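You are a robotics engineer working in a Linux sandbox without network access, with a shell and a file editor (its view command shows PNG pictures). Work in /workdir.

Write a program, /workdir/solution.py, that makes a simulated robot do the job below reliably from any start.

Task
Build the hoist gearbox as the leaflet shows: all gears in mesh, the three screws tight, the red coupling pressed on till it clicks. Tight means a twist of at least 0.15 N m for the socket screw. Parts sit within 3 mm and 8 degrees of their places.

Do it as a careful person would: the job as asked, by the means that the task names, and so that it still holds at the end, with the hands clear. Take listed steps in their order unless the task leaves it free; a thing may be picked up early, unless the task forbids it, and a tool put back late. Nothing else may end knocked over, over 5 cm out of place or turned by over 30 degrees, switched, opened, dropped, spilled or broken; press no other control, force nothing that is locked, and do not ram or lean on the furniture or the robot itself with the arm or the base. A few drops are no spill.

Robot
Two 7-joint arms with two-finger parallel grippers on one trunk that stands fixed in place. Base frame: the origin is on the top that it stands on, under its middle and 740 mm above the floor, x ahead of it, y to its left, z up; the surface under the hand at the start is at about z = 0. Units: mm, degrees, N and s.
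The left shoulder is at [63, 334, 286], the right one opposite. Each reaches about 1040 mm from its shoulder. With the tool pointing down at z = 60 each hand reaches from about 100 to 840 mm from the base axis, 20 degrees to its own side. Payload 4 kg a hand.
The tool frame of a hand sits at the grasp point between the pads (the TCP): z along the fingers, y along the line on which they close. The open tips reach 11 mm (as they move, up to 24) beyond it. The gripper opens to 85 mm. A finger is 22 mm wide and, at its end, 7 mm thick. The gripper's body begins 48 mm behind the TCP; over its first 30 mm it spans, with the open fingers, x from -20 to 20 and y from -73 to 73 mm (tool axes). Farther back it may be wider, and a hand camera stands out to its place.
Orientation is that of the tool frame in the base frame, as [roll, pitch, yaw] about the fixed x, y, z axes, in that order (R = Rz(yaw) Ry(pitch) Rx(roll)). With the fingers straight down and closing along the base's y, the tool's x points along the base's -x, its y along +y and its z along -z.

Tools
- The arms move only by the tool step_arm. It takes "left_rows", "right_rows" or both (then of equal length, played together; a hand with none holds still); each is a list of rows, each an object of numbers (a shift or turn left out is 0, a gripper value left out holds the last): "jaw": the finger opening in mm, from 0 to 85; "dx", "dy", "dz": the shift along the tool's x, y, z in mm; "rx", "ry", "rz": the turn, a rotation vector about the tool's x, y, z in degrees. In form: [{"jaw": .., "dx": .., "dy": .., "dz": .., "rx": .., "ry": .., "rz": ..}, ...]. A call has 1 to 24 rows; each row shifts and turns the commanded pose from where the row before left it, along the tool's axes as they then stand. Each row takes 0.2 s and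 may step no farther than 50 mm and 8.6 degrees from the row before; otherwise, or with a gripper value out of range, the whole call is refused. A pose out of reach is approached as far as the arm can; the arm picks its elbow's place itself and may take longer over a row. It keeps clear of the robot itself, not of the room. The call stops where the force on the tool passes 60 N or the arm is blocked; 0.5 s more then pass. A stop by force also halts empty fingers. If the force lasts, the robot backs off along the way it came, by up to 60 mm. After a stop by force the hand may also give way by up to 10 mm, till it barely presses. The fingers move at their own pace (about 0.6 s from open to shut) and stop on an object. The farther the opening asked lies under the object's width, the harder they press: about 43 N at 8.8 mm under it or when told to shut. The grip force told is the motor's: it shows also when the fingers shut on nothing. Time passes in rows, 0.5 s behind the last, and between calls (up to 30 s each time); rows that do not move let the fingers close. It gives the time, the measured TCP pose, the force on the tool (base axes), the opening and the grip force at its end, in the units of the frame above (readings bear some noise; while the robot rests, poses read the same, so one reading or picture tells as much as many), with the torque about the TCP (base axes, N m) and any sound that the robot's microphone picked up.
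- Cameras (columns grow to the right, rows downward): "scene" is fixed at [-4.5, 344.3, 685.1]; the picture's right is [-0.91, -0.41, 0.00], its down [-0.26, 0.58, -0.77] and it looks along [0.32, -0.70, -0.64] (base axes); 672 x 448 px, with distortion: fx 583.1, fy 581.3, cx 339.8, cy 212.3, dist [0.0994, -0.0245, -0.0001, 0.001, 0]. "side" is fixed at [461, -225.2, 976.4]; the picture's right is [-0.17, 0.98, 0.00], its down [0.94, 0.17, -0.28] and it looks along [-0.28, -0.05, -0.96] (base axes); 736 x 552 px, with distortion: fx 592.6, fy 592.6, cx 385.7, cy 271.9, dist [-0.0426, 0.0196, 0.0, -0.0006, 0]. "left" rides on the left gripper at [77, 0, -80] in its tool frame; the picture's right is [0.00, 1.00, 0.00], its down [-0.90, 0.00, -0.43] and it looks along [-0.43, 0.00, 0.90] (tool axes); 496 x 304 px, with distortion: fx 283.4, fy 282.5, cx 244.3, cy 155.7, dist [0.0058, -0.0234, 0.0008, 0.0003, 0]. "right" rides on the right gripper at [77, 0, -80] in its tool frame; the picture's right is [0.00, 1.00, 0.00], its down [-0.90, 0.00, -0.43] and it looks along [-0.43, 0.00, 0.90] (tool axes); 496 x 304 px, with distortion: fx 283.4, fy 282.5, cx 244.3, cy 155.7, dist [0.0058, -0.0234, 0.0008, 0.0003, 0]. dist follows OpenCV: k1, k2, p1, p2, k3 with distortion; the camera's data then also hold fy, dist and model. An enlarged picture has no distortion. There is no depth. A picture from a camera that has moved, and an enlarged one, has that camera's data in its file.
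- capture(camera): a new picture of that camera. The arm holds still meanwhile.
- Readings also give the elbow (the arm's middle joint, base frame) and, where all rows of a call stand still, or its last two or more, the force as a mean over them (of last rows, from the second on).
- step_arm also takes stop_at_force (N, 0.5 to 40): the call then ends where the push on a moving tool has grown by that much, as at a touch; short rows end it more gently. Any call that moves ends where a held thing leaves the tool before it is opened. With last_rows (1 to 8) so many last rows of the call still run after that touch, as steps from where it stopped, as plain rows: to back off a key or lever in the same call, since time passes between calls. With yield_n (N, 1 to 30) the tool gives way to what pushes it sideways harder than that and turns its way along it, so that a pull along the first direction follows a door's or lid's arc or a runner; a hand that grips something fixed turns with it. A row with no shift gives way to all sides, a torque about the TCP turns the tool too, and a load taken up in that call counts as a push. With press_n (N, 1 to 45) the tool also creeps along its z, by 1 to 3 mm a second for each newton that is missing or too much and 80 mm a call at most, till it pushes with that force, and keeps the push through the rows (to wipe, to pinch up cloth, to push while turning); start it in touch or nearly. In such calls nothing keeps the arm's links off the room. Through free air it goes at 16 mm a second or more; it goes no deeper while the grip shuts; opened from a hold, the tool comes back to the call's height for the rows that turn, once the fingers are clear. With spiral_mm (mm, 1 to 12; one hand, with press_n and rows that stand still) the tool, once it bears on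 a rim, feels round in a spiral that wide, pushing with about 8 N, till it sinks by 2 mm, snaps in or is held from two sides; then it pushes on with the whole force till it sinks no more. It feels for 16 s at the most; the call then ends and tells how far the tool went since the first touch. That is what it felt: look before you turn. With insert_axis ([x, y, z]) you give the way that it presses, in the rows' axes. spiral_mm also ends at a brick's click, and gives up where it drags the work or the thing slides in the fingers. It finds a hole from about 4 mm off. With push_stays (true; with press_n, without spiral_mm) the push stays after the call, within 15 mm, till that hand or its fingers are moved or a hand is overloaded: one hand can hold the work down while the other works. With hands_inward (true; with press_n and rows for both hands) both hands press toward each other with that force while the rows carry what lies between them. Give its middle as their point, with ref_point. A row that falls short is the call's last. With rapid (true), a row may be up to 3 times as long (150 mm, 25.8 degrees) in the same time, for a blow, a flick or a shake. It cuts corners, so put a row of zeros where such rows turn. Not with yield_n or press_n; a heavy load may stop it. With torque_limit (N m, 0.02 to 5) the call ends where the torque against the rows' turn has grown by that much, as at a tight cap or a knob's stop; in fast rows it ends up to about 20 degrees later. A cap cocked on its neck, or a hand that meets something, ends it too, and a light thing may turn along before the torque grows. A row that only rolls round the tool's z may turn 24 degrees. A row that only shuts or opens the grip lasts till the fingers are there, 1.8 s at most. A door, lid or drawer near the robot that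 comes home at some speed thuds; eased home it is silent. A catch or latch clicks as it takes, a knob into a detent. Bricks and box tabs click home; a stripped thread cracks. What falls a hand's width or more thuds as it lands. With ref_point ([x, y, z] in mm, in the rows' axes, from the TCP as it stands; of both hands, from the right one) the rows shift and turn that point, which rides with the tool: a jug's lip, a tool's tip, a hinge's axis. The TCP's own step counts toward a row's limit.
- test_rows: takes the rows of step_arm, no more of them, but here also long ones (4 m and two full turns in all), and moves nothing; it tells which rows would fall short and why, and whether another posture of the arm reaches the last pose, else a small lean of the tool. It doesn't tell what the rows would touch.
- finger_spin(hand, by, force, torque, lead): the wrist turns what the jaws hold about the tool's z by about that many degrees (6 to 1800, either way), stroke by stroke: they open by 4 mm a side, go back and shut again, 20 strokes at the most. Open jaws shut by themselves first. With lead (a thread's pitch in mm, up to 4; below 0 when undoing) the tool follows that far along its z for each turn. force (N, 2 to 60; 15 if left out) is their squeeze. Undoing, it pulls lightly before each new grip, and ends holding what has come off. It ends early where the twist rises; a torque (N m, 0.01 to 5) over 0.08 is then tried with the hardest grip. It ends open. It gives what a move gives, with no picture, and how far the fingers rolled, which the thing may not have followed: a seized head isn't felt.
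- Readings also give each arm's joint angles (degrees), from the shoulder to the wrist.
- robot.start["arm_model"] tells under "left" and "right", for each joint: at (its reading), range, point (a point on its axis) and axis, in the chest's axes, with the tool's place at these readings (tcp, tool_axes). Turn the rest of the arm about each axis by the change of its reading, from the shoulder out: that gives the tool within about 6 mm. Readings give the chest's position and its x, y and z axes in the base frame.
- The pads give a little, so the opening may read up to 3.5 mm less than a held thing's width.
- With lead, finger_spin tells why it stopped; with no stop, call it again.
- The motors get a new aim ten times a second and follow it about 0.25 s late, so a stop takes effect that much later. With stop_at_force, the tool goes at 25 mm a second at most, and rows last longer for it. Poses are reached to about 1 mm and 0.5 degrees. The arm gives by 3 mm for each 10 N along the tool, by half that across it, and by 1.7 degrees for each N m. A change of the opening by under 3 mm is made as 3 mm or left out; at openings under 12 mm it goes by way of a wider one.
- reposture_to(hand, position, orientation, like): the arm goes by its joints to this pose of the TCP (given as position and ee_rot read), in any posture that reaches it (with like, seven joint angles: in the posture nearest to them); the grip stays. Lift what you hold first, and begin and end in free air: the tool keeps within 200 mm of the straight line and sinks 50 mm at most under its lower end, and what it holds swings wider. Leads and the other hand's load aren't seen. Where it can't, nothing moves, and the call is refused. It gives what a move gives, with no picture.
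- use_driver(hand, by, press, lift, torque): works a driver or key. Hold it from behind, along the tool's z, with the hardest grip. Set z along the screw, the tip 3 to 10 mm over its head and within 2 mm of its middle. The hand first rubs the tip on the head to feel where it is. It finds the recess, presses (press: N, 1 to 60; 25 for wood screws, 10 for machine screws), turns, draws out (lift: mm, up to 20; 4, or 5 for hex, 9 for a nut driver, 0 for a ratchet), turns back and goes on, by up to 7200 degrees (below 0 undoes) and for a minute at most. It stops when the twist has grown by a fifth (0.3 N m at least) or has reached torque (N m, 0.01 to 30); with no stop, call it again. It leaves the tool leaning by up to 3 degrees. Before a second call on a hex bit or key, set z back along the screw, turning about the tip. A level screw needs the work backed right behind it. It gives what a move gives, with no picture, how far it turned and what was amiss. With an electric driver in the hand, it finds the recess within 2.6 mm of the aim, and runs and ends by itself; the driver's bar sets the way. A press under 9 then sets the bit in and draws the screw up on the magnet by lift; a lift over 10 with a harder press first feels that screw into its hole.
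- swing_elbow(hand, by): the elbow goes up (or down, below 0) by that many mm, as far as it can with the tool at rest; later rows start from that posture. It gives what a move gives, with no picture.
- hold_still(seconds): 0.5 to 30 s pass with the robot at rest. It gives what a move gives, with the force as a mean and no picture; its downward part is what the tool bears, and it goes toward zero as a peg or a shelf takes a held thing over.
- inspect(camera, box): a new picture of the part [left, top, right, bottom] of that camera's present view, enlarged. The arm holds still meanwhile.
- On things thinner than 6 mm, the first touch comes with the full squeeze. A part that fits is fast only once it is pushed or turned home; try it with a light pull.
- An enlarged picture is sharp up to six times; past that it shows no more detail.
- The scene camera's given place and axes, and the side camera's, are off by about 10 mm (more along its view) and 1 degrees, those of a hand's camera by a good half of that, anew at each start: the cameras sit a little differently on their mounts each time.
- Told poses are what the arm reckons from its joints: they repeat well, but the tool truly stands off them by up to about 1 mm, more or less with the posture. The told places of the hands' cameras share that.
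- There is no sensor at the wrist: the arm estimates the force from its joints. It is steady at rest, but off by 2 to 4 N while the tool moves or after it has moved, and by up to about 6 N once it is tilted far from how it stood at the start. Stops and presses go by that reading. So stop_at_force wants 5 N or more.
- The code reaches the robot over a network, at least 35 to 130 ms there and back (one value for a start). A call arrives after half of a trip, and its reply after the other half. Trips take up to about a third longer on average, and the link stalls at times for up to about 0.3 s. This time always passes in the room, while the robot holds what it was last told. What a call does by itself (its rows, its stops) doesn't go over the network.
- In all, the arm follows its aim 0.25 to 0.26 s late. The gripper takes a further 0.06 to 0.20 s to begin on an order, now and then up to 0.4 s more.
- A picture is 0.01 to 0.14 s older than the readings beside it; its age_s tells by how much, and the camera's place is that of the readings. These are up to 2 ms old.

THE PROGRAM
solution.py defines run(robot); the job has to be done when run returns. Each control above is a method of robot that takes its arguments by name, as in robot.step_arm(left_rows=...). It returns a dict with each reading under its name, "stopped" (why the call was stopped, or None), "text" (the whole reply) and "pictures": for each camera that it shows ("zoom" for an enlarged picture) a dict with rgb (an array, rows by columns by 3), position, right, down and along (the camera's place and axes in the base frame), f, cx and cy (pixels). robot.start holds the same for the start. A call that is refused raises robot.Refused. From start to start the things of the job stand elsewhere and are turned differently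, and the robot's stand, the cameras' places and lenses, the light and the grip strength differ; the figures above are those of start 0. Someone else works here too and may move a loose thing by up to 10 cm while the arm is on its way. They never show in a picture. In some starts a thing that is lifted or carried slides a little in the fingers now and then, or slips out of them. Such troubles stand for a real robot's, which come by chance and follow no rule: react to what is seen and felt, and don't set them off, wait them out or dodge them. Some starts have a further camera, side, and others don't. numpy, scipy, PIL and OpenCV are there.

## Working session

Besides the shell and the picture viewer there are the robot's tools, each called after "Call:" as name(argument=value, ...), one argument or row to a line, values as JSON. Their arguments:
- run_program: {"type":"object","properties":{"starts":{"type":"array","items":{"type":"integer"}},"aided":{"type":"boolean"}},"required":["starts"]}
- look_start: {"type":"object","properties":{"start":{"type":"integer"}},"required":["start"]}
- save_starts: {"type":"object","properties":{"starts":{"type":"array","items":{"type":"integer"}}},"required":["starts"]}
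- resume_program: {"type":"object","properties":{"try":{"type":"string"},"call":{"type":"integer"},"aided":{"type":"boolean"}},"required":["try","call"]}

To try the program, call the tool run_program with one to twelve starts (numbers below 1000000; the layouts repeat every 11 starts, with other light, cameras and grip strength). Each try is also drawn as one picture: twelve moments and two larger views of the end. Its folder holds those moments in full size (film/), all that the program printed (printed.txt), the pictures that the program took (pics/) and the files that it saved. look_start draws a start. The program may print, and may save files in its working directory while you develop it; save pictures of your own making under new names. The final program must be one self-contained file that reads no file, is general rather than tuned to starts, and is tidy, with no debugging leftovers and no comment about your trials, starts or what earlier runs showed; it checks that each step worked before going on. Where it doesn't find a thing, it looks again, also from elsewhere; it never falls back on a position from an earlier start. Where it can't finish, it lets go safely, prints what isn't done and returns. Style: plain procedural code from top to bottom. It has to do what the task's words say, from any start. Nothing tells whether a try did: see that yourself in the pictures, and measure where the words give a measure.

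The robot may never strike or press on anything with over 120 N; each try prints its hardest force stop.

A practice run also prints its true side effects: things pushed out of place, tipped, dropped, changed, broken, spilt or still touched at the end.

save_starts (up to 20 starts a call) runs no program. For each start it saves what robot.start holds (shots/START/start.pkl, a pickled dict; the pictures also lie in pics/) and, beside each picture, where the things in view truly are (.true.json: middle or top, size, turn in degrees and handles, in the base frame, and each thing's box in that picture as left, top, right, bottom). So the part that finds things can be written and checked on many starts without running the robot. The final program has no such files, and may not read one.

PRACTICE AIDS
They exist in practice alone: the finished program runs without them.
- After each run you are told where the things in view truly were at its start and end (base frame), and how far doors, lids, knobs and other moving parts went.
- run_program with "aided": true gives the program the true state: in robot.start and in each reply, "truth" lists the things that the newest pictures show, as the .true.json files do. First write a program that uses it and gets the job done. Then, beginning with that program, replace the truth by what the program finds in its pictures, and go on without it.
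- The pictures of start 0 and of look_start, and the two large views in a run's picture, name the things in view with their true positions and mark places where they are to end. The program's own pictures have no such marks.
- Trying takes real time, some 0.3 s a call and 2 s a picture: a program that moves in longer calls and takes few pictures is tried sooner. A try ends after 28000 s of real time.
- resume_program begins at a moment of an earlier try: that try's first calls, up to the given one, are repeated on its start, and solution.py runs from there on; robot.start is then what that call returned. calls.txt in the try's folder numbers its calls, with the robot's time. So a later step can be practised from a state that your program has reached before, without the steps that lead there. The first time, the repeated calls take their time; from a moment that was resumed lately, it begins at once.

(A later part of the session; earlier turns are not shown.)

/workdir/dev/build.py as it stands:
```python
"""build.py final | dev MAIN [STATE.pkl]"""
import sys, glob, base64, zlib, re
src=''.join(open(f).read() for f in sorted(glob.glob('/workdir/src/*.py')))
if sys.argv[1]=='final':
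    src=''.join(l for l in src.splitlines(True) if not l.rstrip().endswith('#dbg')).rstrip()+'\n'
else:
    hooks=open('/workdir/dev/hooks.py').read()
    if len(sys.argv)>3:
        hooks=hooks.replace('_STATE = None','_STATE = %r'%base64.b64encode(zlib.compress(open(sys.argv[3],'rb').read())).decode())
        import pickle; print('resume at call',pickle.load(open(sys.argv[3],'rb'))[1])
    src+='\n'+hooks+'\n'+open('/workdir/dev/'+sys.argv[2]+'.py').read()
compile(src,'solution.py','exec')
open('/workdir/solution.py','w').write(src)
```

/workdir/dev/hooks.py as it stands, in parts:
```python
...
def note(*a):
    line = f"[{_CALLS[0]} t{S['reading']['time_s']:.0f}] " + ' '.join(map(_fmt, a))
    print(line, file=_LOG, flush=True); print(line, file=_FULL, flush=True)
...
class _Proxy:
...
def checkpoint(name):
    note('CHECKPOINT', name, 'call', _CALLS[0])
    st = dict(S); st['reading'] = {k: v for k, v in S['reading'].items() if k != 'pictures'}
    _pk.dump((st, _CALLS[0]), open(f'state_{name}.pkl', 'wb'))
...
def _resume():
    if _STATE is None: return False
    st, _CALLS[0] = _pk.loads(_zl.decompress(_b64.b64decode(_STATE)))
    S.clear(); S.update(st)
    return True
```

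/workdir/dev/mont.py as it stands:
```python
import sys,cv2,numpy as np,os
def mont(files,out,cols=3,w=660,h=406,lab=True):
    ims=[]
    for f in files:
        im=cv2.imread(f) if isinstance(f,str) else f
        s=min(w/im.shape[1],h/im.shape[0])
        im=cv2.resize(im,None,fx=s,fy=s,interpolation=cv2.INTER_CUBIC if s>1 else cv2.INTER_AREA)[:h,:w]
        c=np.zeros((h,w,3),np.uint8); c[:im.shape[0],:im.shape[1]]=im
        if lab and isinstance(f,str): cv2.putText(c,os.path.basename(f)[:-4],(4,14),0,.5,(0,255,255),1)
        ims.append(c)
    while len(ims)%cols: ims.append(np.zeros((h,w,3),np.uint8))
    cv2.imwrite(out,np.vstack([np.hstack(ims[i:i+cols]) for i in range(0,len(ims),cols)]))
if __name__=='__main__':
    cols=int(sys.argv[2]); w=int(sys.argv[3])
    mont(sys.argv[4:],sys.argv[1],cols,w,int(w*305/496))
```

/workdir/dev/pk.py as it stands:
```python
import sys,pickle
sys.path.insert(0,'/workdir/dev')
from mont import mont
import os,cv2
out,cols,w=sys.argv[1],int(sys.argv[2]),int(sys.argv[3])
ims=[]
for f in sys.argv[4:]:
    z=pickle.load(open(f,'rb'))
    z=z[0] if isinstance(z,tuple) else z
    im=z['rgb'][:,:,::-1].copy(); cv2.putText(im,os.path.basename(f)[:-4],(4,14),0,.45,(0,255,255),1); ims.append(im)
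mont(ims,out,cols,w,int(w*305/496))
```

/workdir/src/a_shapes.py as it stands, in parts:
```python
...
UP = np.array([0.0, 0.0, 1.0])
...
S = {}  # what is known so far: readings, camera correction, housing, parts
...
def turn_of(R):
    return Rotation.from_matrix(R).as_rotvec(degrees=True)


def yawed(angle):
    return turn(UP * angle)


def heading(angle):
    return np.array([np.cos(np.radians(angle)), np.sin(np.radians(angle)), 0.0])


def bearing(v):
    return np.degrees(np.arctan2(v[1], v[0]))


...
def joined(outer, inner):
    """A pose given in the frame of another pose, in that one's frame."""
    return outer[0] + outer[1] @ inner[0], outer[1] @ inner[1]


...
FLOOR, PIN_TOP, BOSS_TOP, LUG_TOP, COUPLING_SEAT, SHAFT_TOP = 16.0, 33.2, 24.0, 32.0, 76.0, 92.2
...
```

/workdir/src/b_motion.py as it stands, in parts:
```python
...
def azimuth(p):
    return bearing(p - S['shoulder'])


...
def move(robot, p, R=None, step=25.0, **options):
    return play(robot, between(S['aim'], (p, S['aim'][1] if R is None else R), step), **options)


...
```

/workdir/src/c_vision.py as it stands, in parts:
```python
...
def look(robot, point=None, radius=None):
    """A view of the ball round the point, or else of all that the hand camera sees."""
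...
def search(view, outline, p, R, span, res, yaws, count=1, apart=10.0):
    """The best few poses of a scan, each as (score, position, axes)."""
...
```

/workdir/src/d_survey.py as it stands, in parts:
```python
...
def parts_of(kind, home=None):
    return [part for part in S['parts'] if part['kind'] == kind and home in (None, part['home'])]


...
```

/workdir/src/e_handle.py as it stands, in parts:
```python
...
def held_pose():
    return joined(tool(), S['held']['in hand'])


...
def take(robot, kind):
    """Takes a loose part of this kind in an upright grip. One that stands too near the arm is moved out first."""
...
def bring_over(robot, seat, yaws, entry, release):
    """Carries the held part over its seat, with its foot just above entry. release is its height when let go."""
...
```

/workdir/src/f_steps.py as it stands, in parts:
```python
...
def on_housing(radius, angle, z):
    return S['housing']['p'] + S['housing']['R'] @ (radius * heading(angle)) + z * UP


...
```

View /workdir/v/m.png

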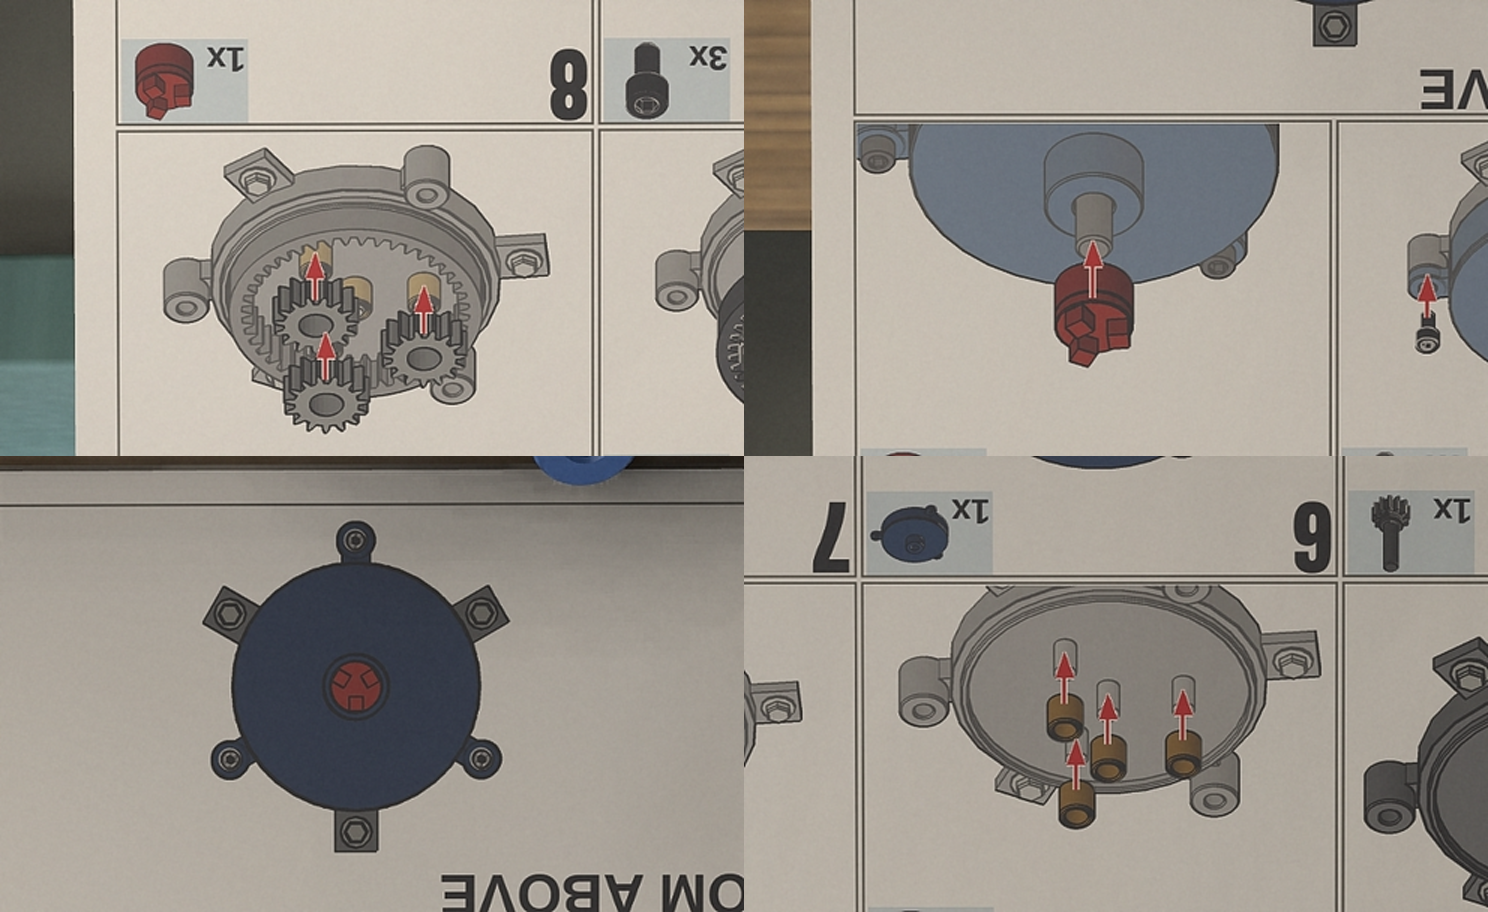

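```bash
cd /workdir; for s in 2 3 4 8; do echo == $s; awk '/in hand sun/{f=1} /CHECKPOINT sun1/{f=0} f' runs/022_start$s/log.txt | head -12 | cut -c1-150; done; echo; awk '/in hand sun/{f=1} /seated sun/{f=0} f' runs/022_start5/full.txt | cut -c1-260; awk '/seated planet/{f=1} /pressed planet/{if(f)exit} f' runs/022_start5/full.txt | cut -c1-260
```

```text
== 2
[284 t404] in hand sun 65 0.88 [-0.44  0.24  0.07] [-0.1  -0.05 -0.22]
[286 t407] over [-0.01  0.14  0.45] [-0.08  0.16  0.21]
[287 t409] push 8 True [254.19 -90.79  24.75] [-0.1, 0.4, 1.3]
[288 t411] push 30 False [256.34 -88.02  16.24] [-0.7, -0.2, 22.8]
[292 t415] seated sun 66 0.65 [ 0.24 -0.14 -0.86] [  0.08   0.22 139.2 ]
== 3
[356 t562] in hand sun 90 0.81 [-0.41  0.18 -0.09] [ 0.13  0.08 -0.03]
[361 t569] over [0.08 0.64 0.23] [-0.08 -0.27  0.15]
[362 t571] push 8 True [255.64 -89.29  30.03] [-0.5, -0.9, -0.7]
[363 t575] wiggle 0.50 [255.71 -89.32  28.42] [-2.7, 0.1, 3.8]
[364 t577] push 30 False [256.31 -89.25  16.12] [-3.5, -2.7, 29.4]
[368 t581] seated sun 91 0.83 [ 0.06 -0.03 -1.38] [  0.04   0.05 136.94]
== 4
[315 t498] in hand sun 68 0.92 [-0.73 -0.04  0.01] [ 0.23  0.04 -0.01]
[320 t506] over [-0.22 -0.19 -0.08] [-0.31  0.05 -0.13]
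[321 t508] push 8 True [255.38 -89.7   30.12] [1.3, 0.8, -1.6]
[322 t512] wiggle 0.50 [255.3  -89.97  28.4 ] [0.3, 1.9, 6.0]
[323 t514] push 30 False [255.9  -89.17  15.9 ] [-0.8, -2.1, 29.8]
[327 t518] seated sun 69 0.83 [ 0.03 -0.02 -1.02] [ 0.03  0.15 77.9 ]
== 8
[308 t460] in hand sun 75 0.79 [ 0.31  0.1  -0.  ] [-0.07  0.1  -0.3 ]
[309 t462] over [ 0.15 -0.3  -0.26] [0.02 0.02 0.1 ]
[310 t464] push 8 False [255.16 -91.26  15.64] [-1.6, 0.4, -3.5]
[313 t468] seated sun 76 0.67 [ 0.07 -0.09 -1.25] [-0.06 -0.1  77.77]

[297 t431] in hand sun 70 0.88 [0.47 0.75 0.02] [ 0.07  0.02 -0.07]
   #298 [255.4, -90.6, 112.0] [-179.9, 0.1, 38.6] F[-0.5, -1.2, -1.9] T[0.13, -0.08, 0.16] o14.0 g55.4 j[37, 20, -17, 127, 10, 34, -23]  
   #299 [254.2, -90.8, 111.7] [-180.0, 0.0, 38.1] F[-0.9, -2.8, -0.3] T[0.41, -0.14, 0.21] o14.0 g56.0 j[37, 20, -17, 128, 10, 34, -24]  
[299 t434] over [ 0.   -0.2   0.02] [-0.16 -0.16 -0.25]
   #300 [254.4, -90.0, 103.9] [-180.0, 0.0, 38.1] F[0.5, 0.1, 0.5] T[-0.06, -0.1, 0.22] o14.0 g56.2 j[38, 21, -16, 128, 11, 32, -24] {'stop_at_force': 8} stopped in row 6 (right hand): the force on the tool changed by as much as was asked; the commanded pose n
[300 t436] push 8 True [255.58 -90.03  28.42] [0.5, 0.1, 0.5]
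   #301 [259.5, -86.5, 97.6] [179.7, -1.2, 38.1] F[-2.8, 0.9, -2.0] T[-0.03, -0.75, 0.05] o14.0 g55.4 j[39, 22, -15, 128, 12, 30, -26] {'stop_at_force': 30} stopped in row 9 (right hand): the force on the tool changed by as much as was asked; the commanded pos
[301 t438] push 30 True [262.17 -85.86  22.16] [-2.8, 0.9, -2.0]
   #302 [257.5, -88.2, 96.0] [-179.9, -0.8, 38.4] F[4.2, 0.0, 15.7] T[0.03, -0.35, 0.11] o14.0 g55.4 j[38, 22, -15, 129, 12, 30, -25] {'press_n': 15.0} 
[302 t442] wiggle 0.50 [259.43 -87.46  20.54] [4.2, 0.0, 15.7]
   #303 [257.2, -88.5, 89.4] [-179.9, -0.8, 38.5] F[2.3, -2.5, 32.2] T[-0.11, -0.06, 0.1] o13.7 g55.8 j[39, 23, -15, 129, 12, 28, -25] {'stop_at_force': 30} 
[303 t444] push 30 False [259.13 -87.76  13.94] [2.3, -2.5, 32.2]
   #304 [257.2, -88.5, 89.3] [-179.9, -0.7, 38.5] F[4.3, 0.2, 15.9] T[-0.05, -0.19, 0.08] o13.7 g56.0 j[39, 23, -15, 129, 12, 28, -25]  
   #305 [257.2, -88.6, 89.3] [-179.9, -0.7, 38.5] F[1.0, 1.1, 0.9] T[-0.12, 0.06, 0.07] o18.8 g0.1 j[39, 23, -15, 129, 12, 28, -25]  
   #306 [254.9, -90.7, 130.7] [-179.6, 0.3, 38.5] F[0.6, -2.4, -2.0] T[0.28, 0.08, 0.16] o18.8 g0.1 j[35, 18, -18, 126, 8, 38, -21]  
[211 t296] seated planet 59 1.00 [ 0.32 -0.23 10.98] [  0.    -0.01 -39.14]
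   #212 [289.2, -90.6, 78.9] [179.9, 0.0, -0.1] F[-0.1, -2.4, -0.8] T[0.3, -0.11, 0.13] o18.5 g0.1 j[48, 26, 3, 126, -3, 28, -44]  
   #213 [289.4, -90.8, 69.5] [179.9, 0.0, 0.0] F[-0.5, -1.2, 1.2] T[0.14, -0.24, 0.22] o18.5 g0.1 j[48, 27, 3, 126, -3, 27, -43]  
   #214 [289.1, -90.7, 56.1] [179.9, 0.0, 0.0] F[0.0, -1.1, -2.1] T[0.08, -0.05, 0.1] o18.5 g0.1 j[48, 29, 3, 127, -3, 24, -43] {'stop_at_force': 30} stopped in row 11 (right hand): the force on the tool changed by as much as was asked; the commanded pose now 
[214 t303] push 30 True [289.1 -90.7  56.1] [0.0, -1.1, -2.1]
```

```bash
cd /workdir; for s in 2 3 4 5 7 8 9 10; do echo == $s; awk '/in hand planet/{f=1} /CHECKPOINT planet/{f=0} f' runs/022_start$s/log.txt | grep -v '^   #' | cut -d']' -f2- | grep -v 'in hand' | sed -e 's/\[[^]]*\]$//' | cut -c1-60 | awk '/over/{printf "\n"} {if($1=="push")printf " p%s:%s z%s", $2,$3,$NF; else if($1=="wiggle") printf " w z%s",$NF; else if($1=="seated") printf " seen(%s) %s",$4,$NF; else if ($1=="pressed") printf " PRESSED %s",$3}'; echo; done
```

```text
== 2

 p8:False z28.29] p18:False z26.89] seen(0.97) 10.22] p30:True z56.9] PRESSED 1.04 p40:True z56.1] PRESSED 0.24
 p8:False z] seen(1.00) 0.24]
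 p8:False z26.79] seen(1.00) 0.42]
== 3

 p8:False z27.16] seen(0.98) 10.08] p30:True z56.4] PRESSED 0.54
 p8:True z30.51] w z] p18:False z] w z28.12] seen(0.98) 12.63] p30:True z66.7] PRESSED 10.84 p40:True z56.3] PRESSED 0.44
 p8:False z29.18] p18:True z26.48] seen(0.98) 10.16] p30:True z56.2] PRESSED 0.34
== 4

 p8:True z30.65] w z30.15] p18:True z28.45] w z28.35] p18:False z26.55] seen(0.98) ] p30:True z] PRESSED 2.14 p40:True z56.2] PRESSED 0.34
 p8:False z28.56] p18:False z26.36] seen(0.96) ] p30:True z56.2] PRESSED 0.34
 p8:True z29.59] p18:True z27.79] seen(0.95) 12.13] p30:True z56.2] PRESSED 0.34
== 5

 p8:False z28.33] p18:False z26.83] seen(1.00) 10.98] p30:True z56.1] PRESSED 0.24
 p8:False z27.05] seen(1.00) 2.38] p30:True z56.2] PRESSED 0.34
 p8:False z29.06] p18:True z26.96] seen(0.97) 11.72] p30:True z56.2] PRESSED 0.34
== 7

 p8:False z26.33] seen(1.00) 1.64] p30:True z56.2] PRESSED 0.34
 p8:True z29.01] p18:False z27.41] seen(0.99) 10.42] p30:True z56.4] PRESSED 0.54
 p8:False z29.34] p18:False z26.94] seen(0.99) -0.41]
== 8

 p8:True z30.79] w z30.29] p18:False z27.59] seen(0.97) 10.75] p30:True z66.1] PRESSED 10.24 p40:True z] PRESSED 0.14
 p8:True z29.69] p18:False z26.89] seen(0.97) 10.37] p30:True z56.2] PRESSED 0.34
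 p8:True z29.71] p18:False z28.21] w z27.82] seen(0.96) 11.38] p30:True z55.9] PRESSED 0.04
== 9

 p8:False z26.33] seen(0.99) 10.23] p30:True z56.1] PRESSED 0.24
 p8:True z30.05] p18:False z28.15] seen(0.99) 12.29] p30:True z56.3] PRESSED 0.44
 p8:False z28.42] p18:False z25.52] seen(0.99) 9.38] p30:True z56.1] PRESSED 0.24
== 10

 p8:False z28.49] p18:False z27.09] seen(0.98) 10.88] p30:True z] PRESSED 1.14 p40:True z] PRESSED 0.14
 p8:False z28.47] p18:False z26.37] seen(1.00) 9.81] p30:True z55.9] PRESSED 0.04
 p8:True z30.43] p18:True z28.93] w z25.33] seen(0.35) ]
```

```bash
cd /workdir; grep -h '#30[01] ' runs/022_start5/full.txt | cut -c150-700; echo; awk '/in hand sun/{f=1} /seated sun/{f=0} f' runs/022_start7/full.txt | cut -c1-200;  awk '/in hand sun/{f=1} /seated sun/{f=0} f' runs/022_start9/full.txt | cut -c1-200; python3 dev/pk.py v/m.png 2 740 runs/022_start5/v070.pkl runs/022_start5/v071.pkl runs/022_start7/v070.pkl runs/022_start7/v071.pkl
```

```text
: 8} stopped in row 6 (right hand): the force on the tool changed by as much as was asked; the commanded pose now lies on the row's line, as far along as the tool got
e': 30} stopped in row 9 (right hand): the force on the tool changed by as much as was asked; the commanded pose now lies on the row's line, as far along as the tool got

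[298 t433] in hand sun 70 0.88 [-0.72 -0.06  0.09] [ 0.13 -0.13  0.13]
   #299 [254.8, -90.4, 112.1] [179.8, -0.2, 40.2] F[1.2, 0.6, -0.5] T[-0.1, 0.13, -0.04] o13.5 g46.8 j[74, 20, 30, 129, -17, 35, 8]  
   #300 [255.3, -89.7, 111.9] [179.8, -0.2, 40.2] F[0.7, 1.0, -1.4] T[-0.06, 0.05, -0.03] o13.5 g47.2 j[74, 20, 29, 129, -17, 35, 8]  
   #301 [255.2, -90.3, 112.5] [179.8, -0.2, 40.1] F[0.8, -0.5, 0.3] T[0.19, 0.11, -0.06] o13.5 g46.6 j[74, 20, 29, 129, -16, 35, 8]  
   #302 [254.5, -90.2, 111.5] [179.8, -0.2, 40.1] F[1.5, -0.5, -0.9] T[0.18, 0.24, 0.01] o13.5 g46.5 j[74, 20, 29, 129, -16, 34, 7]  
   #303 [255.4, -89.5, 111.9] [179.8, -0.2, 40.1] F[1.1, -0.5, -0.9] T[0.16, 0.14, -0.09] o13.5 g47.4 j[74, 20, 29, 129, -16, 35, 7]  
[303 t441] over [ 0.52  0.53 -0.18] [-0.01 -0.1  -0.01]
   #304 [255.3, -89.9, 102.6] [179.8, -0.2, 40.1] F[0.5, -0.6, 1.1] T[0.06, 0.09, -0.03] o13.5 g46.6 j[73, 21, 28, 129, -18, 33, 8] {'stop_at_force': 8} stopped in row 7 (right hand): the force on the
[304 t443] push 8 True [255.28 -90.18  26.72] [0.5, -0.6, 1.1]
   #305 [259.0, -86.2, 95.4] [179.9, -0.9, 40.1] F[1.3, -0.2, 28.2] T[-0.01, 0.04, -0.05] o13.5 g46.9 j[71, 22, 26, 130, -19, 31, 10] {'stop_at_force': 30} 
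[305 t445] push 30 False [259.6  -85.79  19.53] [1.3, -0.2, 28.2]
   #306 [257.9, -87.2, 95.8] [179.8, -1.2, 40.1] F[3.7, 3.9, -2.5] T[0.3, -0.23, -0.07] o13.5 g46.9 j[72, 22, 26, 130, -19, 30, 9]  
   #307 [257.9, -87.6, 95.3] [-179.9, -1.0, 39.9] F[2.6, 3.1, 13.7] T[-0.1, 0.15, -0.07] o13.5 g47.2 j[71, 22, 26, 130, -19, 30, 10] {'press_n': 15.0} 
[307 t449] wiggle 0.50 [258.43 -86.9   19.43] [2.6, 3.1, 13.7]
   #308 [258.2, -87.1, 89.8] [180.0, -1.1, 39.9] F[-0.8, 1.6, 31.9] T[-0.16, -0.16, 0.0] o13.5 g46.4 j[70, 23, 25, 130, -20, 29, 10] {'stop_at_force': 30} 
[308 t451] push 30 False [258.92 -86.42  13.93] [-0.8, 1.6, 31.9]
   #309 [258.2, -87.1, 89.8] [180.0, -1.1, 39.9] F[1.9, 2.6, 14.1] T[-0.03, -0.21, 0.02] o13.5 g47.6 j[70, 23, 25, 130, -20, 29, 10]  
   #310 [258.3, -87.1, 89.7] [180.0, -1.1, 39.8] F[-0.2, 1.1, -0.3] T[-0.07, -0.01, 0.02] o18.9 g0.0 j[70, 23, 25, 130, -20, 29, 10]  
   #311 [255.1, -90.1, 131.6] [179.9, -0.1, 39.9] F[0.5, 1.2, -2.0] T[-0.13, 0.18, 0.06] o18.9 g0.0 j[74, 17, 29, 127, -13, 39, 4]  
[313 t466] in hand sun 77 0.82 [-0.36  0.46 -0.03] [ 0.05  0.03 -0.06]
   #314 [255.6, -90.3, 111.8] [-179.9, 0.4, 60.6] F[-0.1, 0.5, -0.7] T[-0.32, 0.16, 0.19] o14.0 g52.0 j[36, 20, -19, 127, 12, 35, -2]  
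   #315 [254.8, -89.3, 111.8] [-179.9, 0.3, 60.1] F[0.4, 1.2, -1.3] T[-0.33, 0.24, 0.01] o14.0 g51.5 j[36, 20, -19, 127, 11, 35, -3]  
   #316 [254.9, -89.3, 111.7] [-179.9, 0.3, 60.1] F[-0.4, 0.0, -1.8] T[-0.19, 0.0, 0.06] o14.0 g51.8 j[36, 20, -19, 127, 11, 35, -3]  
   #317 [254.9, -89.7, 111.8] [-179.9, 0.4, 60.1] F[0.1, 0.9, -1.1] T[-0.16, 0.23, 0.13] o14.0 g51.8 j[36, 20, -19, 127, 11, 35, -3]  
   #318 [255.0, -89.6, 112.2] [-179.9, 0.4, 60.1] F[-0.4, 0.4, -1.3] T[-0.08, 0.05, 0.27] o14.0 g51.4 j[36, 20, -19, 127, 11, 35, -3]  
[318 t474] over [-0.37 -0.2   0.28] [-0.3   0.01 -0.25]
   #319 [255.2, -89.1, 100.3] [-179.9, 0.4, 60.1] F[-0.3, 0.0, -0.3] T[-0.22, 0.21, 0.17] o14.0 g52.6 j[37, 22, -18, 128, 13, 32, -4] {'stop_at_force': 8} stopped in row 8 (right hand): the force on t
[319 t476] push 8 True [255.01 -90.09  24.58] [-0.3, 0.0, -0.3]
   #320 [256.3, -87.8, 91.5] [180.0, 0.2, 60.2] F[-1.9, -2.5, 21.5] T[-0.11, 0.2, 0.16] o14.0 g51.6 j[37, 24, -17, 128, 14, 30, -5] {'stop_at_force': 30} 
[320 t478] push 30 False [256.35 -88.63  15.78] [-1.9, -2.5, 21.5]
   #321 [256.0, -88.5, 91.8] [-180.0, 0.1, 60.1] F[1.5, 1.6, -1.2] T[-0.04, -0.01, 0.1] o14.0 g51.3 j[37, 23, -17, 128, 14, 30, -5]  
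   #322 [255.9, -89.4, 90.4] [179.8, 0.5, 60.1] F[-0.8, 0.6, -0.3] T[-0.17, 0.11, 0.06] o18.8 g0.1 j[38, 24, -17, 128, 14, 30, -5]  
   #323 [255.0, -88.8, 139.6] [179.8, 0.5, 60.1] F[-1.6, 0.5, -0.1] T[-0.07, -0.02, 0.23] o18.8 g0.1 j[34, 17, -20, 124, 9, 40, -1]  
```

View /workdir/v/m.png

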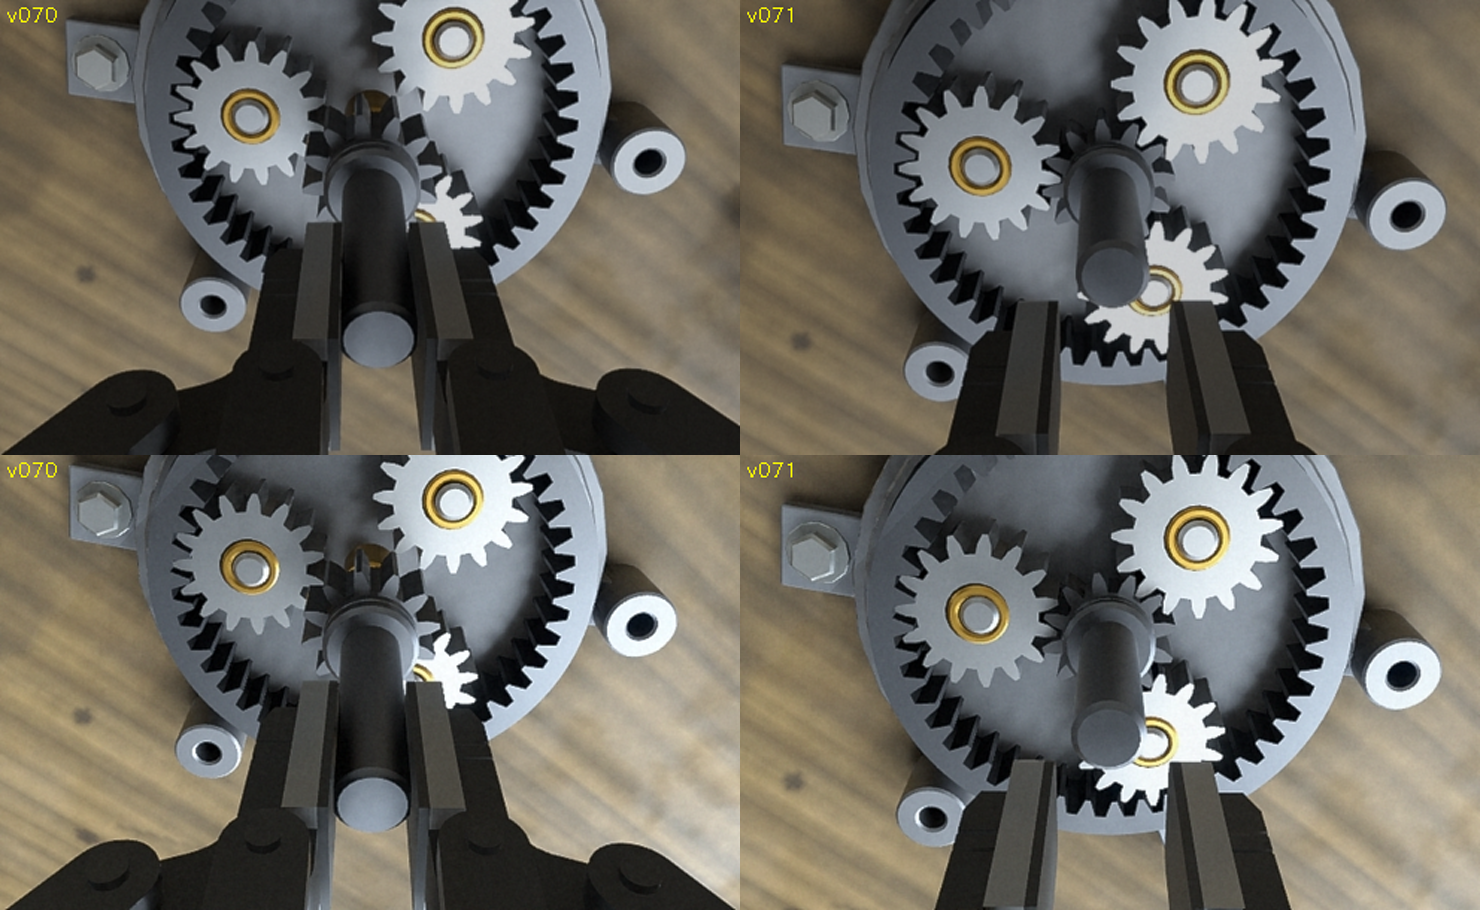

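```bash
cd /workdir; cat > dev/t_sun.py <<'EOF'
def show(tag, goal):
    p, R = held_pose()
    a = joined(S['aim'], S['held']['in hand'])[0]
    Rg = yawed(azimuth(p))
    r = S['reading']
    note(f"{tag:10s} z {p[2]:.1f} aimz {a[2]:.1f} off {(p - goal[0])[:2] @ Rg[:2,:2]} rot {turn_of(R @ goal[1].T) @ Rg} F {np.array(r['right_wrist_force']) @ Rg} T {np.array(r['right_torque']) @ Rg}")
def sun_goal(robot):
    phases = []
    for planet in parts_of('planet'):
        towards = bearing(planet['p'] - S['housing']['p'])
        phases.append(towards - 30 * (0.5 - (towards + 180 - bearing(planet['R'][:, 0])) / 24))
    yaw = bearing(sum(heading(12 * phase) for phase in phases)) / 12
    take(robot, 'sun')
    return bring_over(robot, on_housing(0, 0, FLOOR), yaw + np.arange(0, 360, 30), PIN_TOP, FLOOR)
def run(robot):
    robot = _Proxy(robot)
    try:
        _resume()
        goal = S['goal'] = sun_goal(robot)
        checkpoint('over')
        show('start', goal)
        for i in range(24):
            move(robot, S['aim'][0] - UP)
            show('down', goal)
            if S['reading']['right_wrist_force'][2] > 9: break
        base = S['aim']
        Rg = yawed(azimuth(base[0]))
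        for tag, d, yaw in [('x-', (-1,0), 0), ('x0', (0,0), 0), ('x+', (1,0), 0), ('x0', (0,0), 0), ('y-', (0,-1), 0), ('y0', (0,0), 0), ('y+', (0,1), 0), ('y0', (0,0), 0), ('r+', (0,0), 4), ('r-', (0,0), -4), ('r0', (0,0), 0)]:
            move(robot, base[0] + Rg @ [*d, 0], yawed(yaw) @ base[1])
            show(tag, goal)
        for i in range(24):
            move(robot, S['aim'][0] - UP)
            show('down', goal)
            if S['reading']['right_wrist_force'][2] > 9: break
        look(robot, held_pose()[0] + 30 * UP, 50)
    except Exception:
        print(_tb.format_exc()[-400:])
EOF
python3 dev/build.py dev t_sun runs/022_start5/state_planet3.pkl
```

```text
resume at call 276
```

Call:
resume_program(
  try="runs/022_start5",
  call=276,
)

```text
start 5: the program ran to its end; ended at 455 s after 49 calls; force stops 0; side effects: gb sun is still touched; picture: runs/023_start5/film.png
truly, at the start (base frame, mm): bronze bush middle [217.0, -247.0, 8.0], turned -73.0 degrees; bronze bush middle [254.0, -261.0, 8.0], turned -115.0 degrees; bronze bush middle [192.0, -202.0, 8.0], turned -95.0 degrees; bronze bush middle [198.0, -395.0, 8.0], turned -95.0 degrees; planet gear middle [59.0, -104.0, 8.0], turned -76.0 degrees; planet gear middle [101.0, -235.0, 8.0], turned -91.0 degrees; planet gear middle [210.0, -333.0, 8.0], turned -65.0 degrees; sun gear shaft middle [91.0, -422.0, 38.0], turned -119.0 degrees; ring gear middle [403.0, -467.0, 9.0], turned -89.0 degrees; gearbox cover middle [384.0, -280.0, 27.0], turned -30.0 degrees; socket screw middle [395.0, -35.0, 22.0], turned -90.0 degrees; socket screw middle [395.0, -75.0, 22.0], turned -90.0 degrees; socket screw middle [395.0, -115.0, 22.0], turned -90.0 degrees;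 drive coupling middle [237.0, -497.0, 15.0], turned -65.0 degrees; hex key middle [455.0, -75.0, 13.0], turned -90.0 degrees; thrust washer middle [420.0, 145.0, 12.0], turned -90.0 degrees
truly, at the end (base frame, mm): bronze bush middle [238.0, -61.0, 24.0], turned -34.0 degrees; bronze bush middle [255.0, -90.0, 24.0], turned -83.0 degrees; bronze bush middle [289.0, -90.0, 24.0], turned -97.0 degrees; bronze bush middle [238.0, -119.0, 24.0], turned -17.0 degrees; planet gear middle [289.0, -90.0, 24.0], turned -111.0 degrees; planet gear middle [238.0, -119.0, 24.0], turned -111.0 degrees; planet gear middle [239.0, -61.0, 24.0], turned -12.0 degrees; sun gear shaft middle [255.0, -89.0, 66.0], turned -12.0 degrees; ring gear middle [256.0, -90.0, 25.0], turned -14.0 degrees; gearbox cover middle [343.0, -306.0, 27.0], turned -30.0 degrees; socket screw middle [395.0, -35.0, 22.0], turned -90.0 degrees; socket screw middle [395.0, -75.0, 22.0], turned -90.0 degrees; socket screw middle [395.0, -115.0, 22.0], turned -90.0 degrees; drive coupling middle [237.0, -497.0, 15.0], turned -65.0 degrees; hex key middle [455.0, -75.0, 13.0], turned -90.0 degrees; thrust washer middle [420.0, 145.0, 12.0], turned -90.0 degrees
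```

```bash
cd /workdir; cat runs/023_start5/log.txt | cut -c1-170
```

```text
[278 t400] examine sun 0 0.91 [  90.33 -421.73   -0.18] 1.22 True
[281 t405] grip sun lean 28.00 twist 2.76 off [ 0.49  0.11 -0.2 ] [ 0.41  0.07 -0.16] 14.00
[285 t412] push 8 False [ 293.33 -466.1    -0.37] [-1.8, -0.3, 3.0]
[290 t418] examine sun 1 0.91 [ 293.68 -466.16   -0.24] 40.19 True
[293 t423] grip sun lean 0.00 twist 0.46 off [-0.07 -0.15  0.04] [-0.12 -0.24  0.14] 14.00
[296 t429] in hand sun 2 0.86 [-0.02  0.36  0.02] [-0.02  0.04 -0.17]
[300 t436] over [-0.05  0.19 -0.05] [-0.23 -0.23 -0.15]
[300 t436] CHECKPOINT over call 300
[300 t436] start      z 36.1 aimz 36.3 off [0.11 0.16] rot [-0.32  0.03 -0.15] F [ 0.21 -0.73 -1.1 ] T [-0.01 -0.13  0.1 ]
[301 t436] down       z 35.3 aimz 35.3 off [0.33 0.21] rot [-0.32  0.03 -0.15] F [ 0.05 -1.64 -0.5 ] T [ 0.09 -0.14  0.11]
[302 t437] down       z 33.5 aimz 34.3 off [0.14 0.32] rot [-0.3   0.13 -0.15] F [-0.62 -1.93 -0.2 ] T [ 0.06 -0.21  0.16]
[303 t438] down       z 33.2 aimz 33.3 off [0.33 0.21] rot [-0.32  0.03 -0.15] F [-0.92 -2.04 -0.7 ] T [ 0.12 -0.27  0.17]
[304 t439] down       z 31.6 aimz 32.3 off [0.11 0.03] rot [-0.3   0.13 -0.15] F [-0.91 -1.26 -2.1 ] T [ 0.02 -0.2   0.09]
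[305 t440] down       z 31.4 aimz 31.3 off [0.24 0.01] rot [-0.32  0.03 -0.15] F [-1.09 -1.67 -1.8 ] T [ 0.09 -0.24  0.11]
[306 t440] down       z 30.6 aimz 30.3 off [0.27 0.29] rot [-0.32  0.03 -0.15] F [-2.78 -2.13  1.1 ] T [ 0.12 -0.4   0.11]
[307 t441] down       z 30.6 aimz 29.3 off [0.27 0.29] rot [-0.32  0.03 -0.15] F [-2.76 -1.99  2.3 ] T [ 0.09 -0.36  0.11]
[308 t442] down       z 30.6 aimz 28.3 off [0.21 0.38] rot [-0.3   0.13 -0.15] F [-3.26 -2.01  5.2 ] T [ 0.11 -0.34  0.11]
[309 t443] down       z 30.7 aimz 27.3 off [0.26 0.31] rot [-0.4   0.15 -0.15] F [-3.54 -1.98  7.6 ] T [ 0.09 -0.26  0.11]
[310 t444] down       z 29.4 aimz 26.3 off [0.51 0.  ] rot [-0.4   0.15 -0.15] F [-1.93 -3.64  4.7 ] T [ 0.26 -0.2   0.1 ]
[311 t444] down       z 28.7 aimz 25.3 off [ 0.36 -0.12] rot [-0.4   0.15 -0.15] F [-3.03 -2.61  8.6 ] T [ 0.15 -0.19  0.18]
[312 t445] down       z 28.7 aimz 24.3 off [ 0.44 -0.06] rot [-0.4   0.15 -0.15] F [-3.46 -2.57 11.7 ] T [ 0.17 -0.12  0.18]
[313 t446] x-         z 28.7 aimz 24.3 off [ 0.35 -0.14] rot [-0.42  0.05 -0.15] F [-2.71 -2.22 10.5 ] T [ 0.1  -0.17  0.19]
[314 t447] x0         z 28.7 aimz 24.3 off [ 0.35 -0.14] rot [-0.42  0.05 -0.15] F [-2.77 -2.14 10.6 ] T [ 0.1  -0.19  0.15]
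[315 t448] x+         z 28.7 aimz 24.3 off [ 0.5  -0.14] rot [-0.4   0.15 -0.15] F [-3.51 -1.71 10.8 ] T [ 0.06 -0.15  0.14]
[316 t448] x0         z 28.7 aimz 24.3 off [ 0.5  -0.14] rot [-0.4   0.15 -0.15] F [-3.51 -1.71 10.8 ] T [ 0.06 -0.14  0.13]
[317 t449] y-         z 28.5 aimz 24.4 off [ 0.4  -0.13] rot [-0.18  0.21 -0.15] F [-3.48  0.78 10.1 ] T [ 0.03 -0.17  0.17]
[318 t450] y0         z 28.5 aimz 24.3 off [ 0.44 -0.09] rot [-0.32  0.03 -0.15] F [-2.74  0.99  9.7 ] T [-0.26 -0.15  0.19]
[319 t451] y+         z 28.5 aimz 24.3 off [ 0.47 -0.11] rot [-0.59  0.2  -0.15] F [-2.72 -1.57 11.1 ] T [-0.24 -0.03  0.24]
[320 t452] y0         z 28.5 aimz 24.3 off [ 0.49 -0.15] rot [-0.42  0.05 -0.15] F [-1.01 -1.6  10.9 ] T [-0.07  0.07  0.19]
[321 t452] r+         z 28.4 aimz 24.3 off [ 0.89 -0.25] rot [-0.52  0.06  3.55] F [-1.6  -1.83  9.9 ] T [0.14 0.08 0.17]
[322 t453] r-         z 27.6 aimz 24.3 off [0.89 0.2 ] rot [-0.34 -0.05 -4.05] F [-1.73 -0.89  8.4 ] T [-0.03 -0.12  0.11]
[323 t454] r0         z 27.7 aimz 24.3 off [0.98 0.1 ] rot [-0.48 -0.24 -0.25] F [-0.51  0.62  8.5 ] T [-0.13  0.13  0.04]
[324 t455] down       z 27.7 aimz 23.3 off [0.98 0.1 ] rot [-0.48 -0.24 -0.15] F [-0.89  0.3  11.3 ] T [-0.13  0.16  0.07]
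```

```bash
cd /workdir; python3 - <<'EOF'
import re,numpy as np
for s in range(1,11):
    L=[l for l in open(f'runs/022_start{s}/full.txt') if ' j[' in l]
    J=np.array([eval(re.search(r' j(\[[^]]*\])',l).group(1)) for l in L])
    print(s,len(J),'first',J[0],'j3:',J[::40,2].tolist(),' j1 range',J[:,0].min(),J[:,0].max(),'j5',J[:,4].min(),J[:,4].max())
EOF
grep -h examine runs/022_start*/log.txt | awk '{k=$4; sh=$6; t=$NF; if (sh>0.5) n[k" "t]++} END{for(i in n) print i, n[i]}' | sort
```

```text
1 258 first [ 16 -10  53 115  11  60 -12] j3: [53, 12, 47, 94, 61, 88, 91]  j1 range -14 176 j5 -52 81
2 416 first [-14  -6  28 114   4  59  -4] j3: [28, -1, 16, 2, -9, 44, -7, 4, -25, 22, -13]  j1 range -39 88 j5 -30 50
3 453 first [-17  -6  26 114   3  59  -4] j3: [26, 7, 20, 26, 23, -12, 21, -4, -8, -21, 23, -38]  j1 range -50 93 j5 -34 43
4 434 first [ 13  -9  51 114  10  60 -10] j3: [51, 14, 24, 30, 37, 33, 41, 11, -31, 4, 20]  j1 range -46 114 j5 -51 44
5 349 first [-17  -6  26 114   4  59  -4] j3: [26, -7, -5, -7, 10, -12, -37, -2, -6]  j1 range -51 86 j5 -14 30
6 88 first [-32  -5  12 114   1  59  -1] j3: [12, -4, 2]  j1 range -32 74 j5 -8 34
7 346 first [ -6  -7  35 114   5  59  -6] j3: [35, 12, 15, 16, 37, 24, 59, -21, 20]  j1 range -39 103 j5 -54 22
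8 423 first [-32  -5  12 114   2  59  -1] j3: [12, -14, -3, -25, -3, -8, -16, -8, -20, 21, -5]  j1 range -42 73 j5 -34 44
9 256 first [-28  -5  16 114   2  59  -2] j3: [16, -10, 1, -10, 8, -13, -17]  j1 range -52 78 j5 -15 30
10 329 first [-31  -5  13 114   1  59  -2] j3: [13, -8, -8, -10, 5, 13, 49, -37, 32]  j1 range -34 76 j5 -15 32
bush True 115
coupling True 19
cover True 16
housing True 10
planet True 78
ring False 1
ring True 18
screw False 56
screw True 43
sun True 26
```

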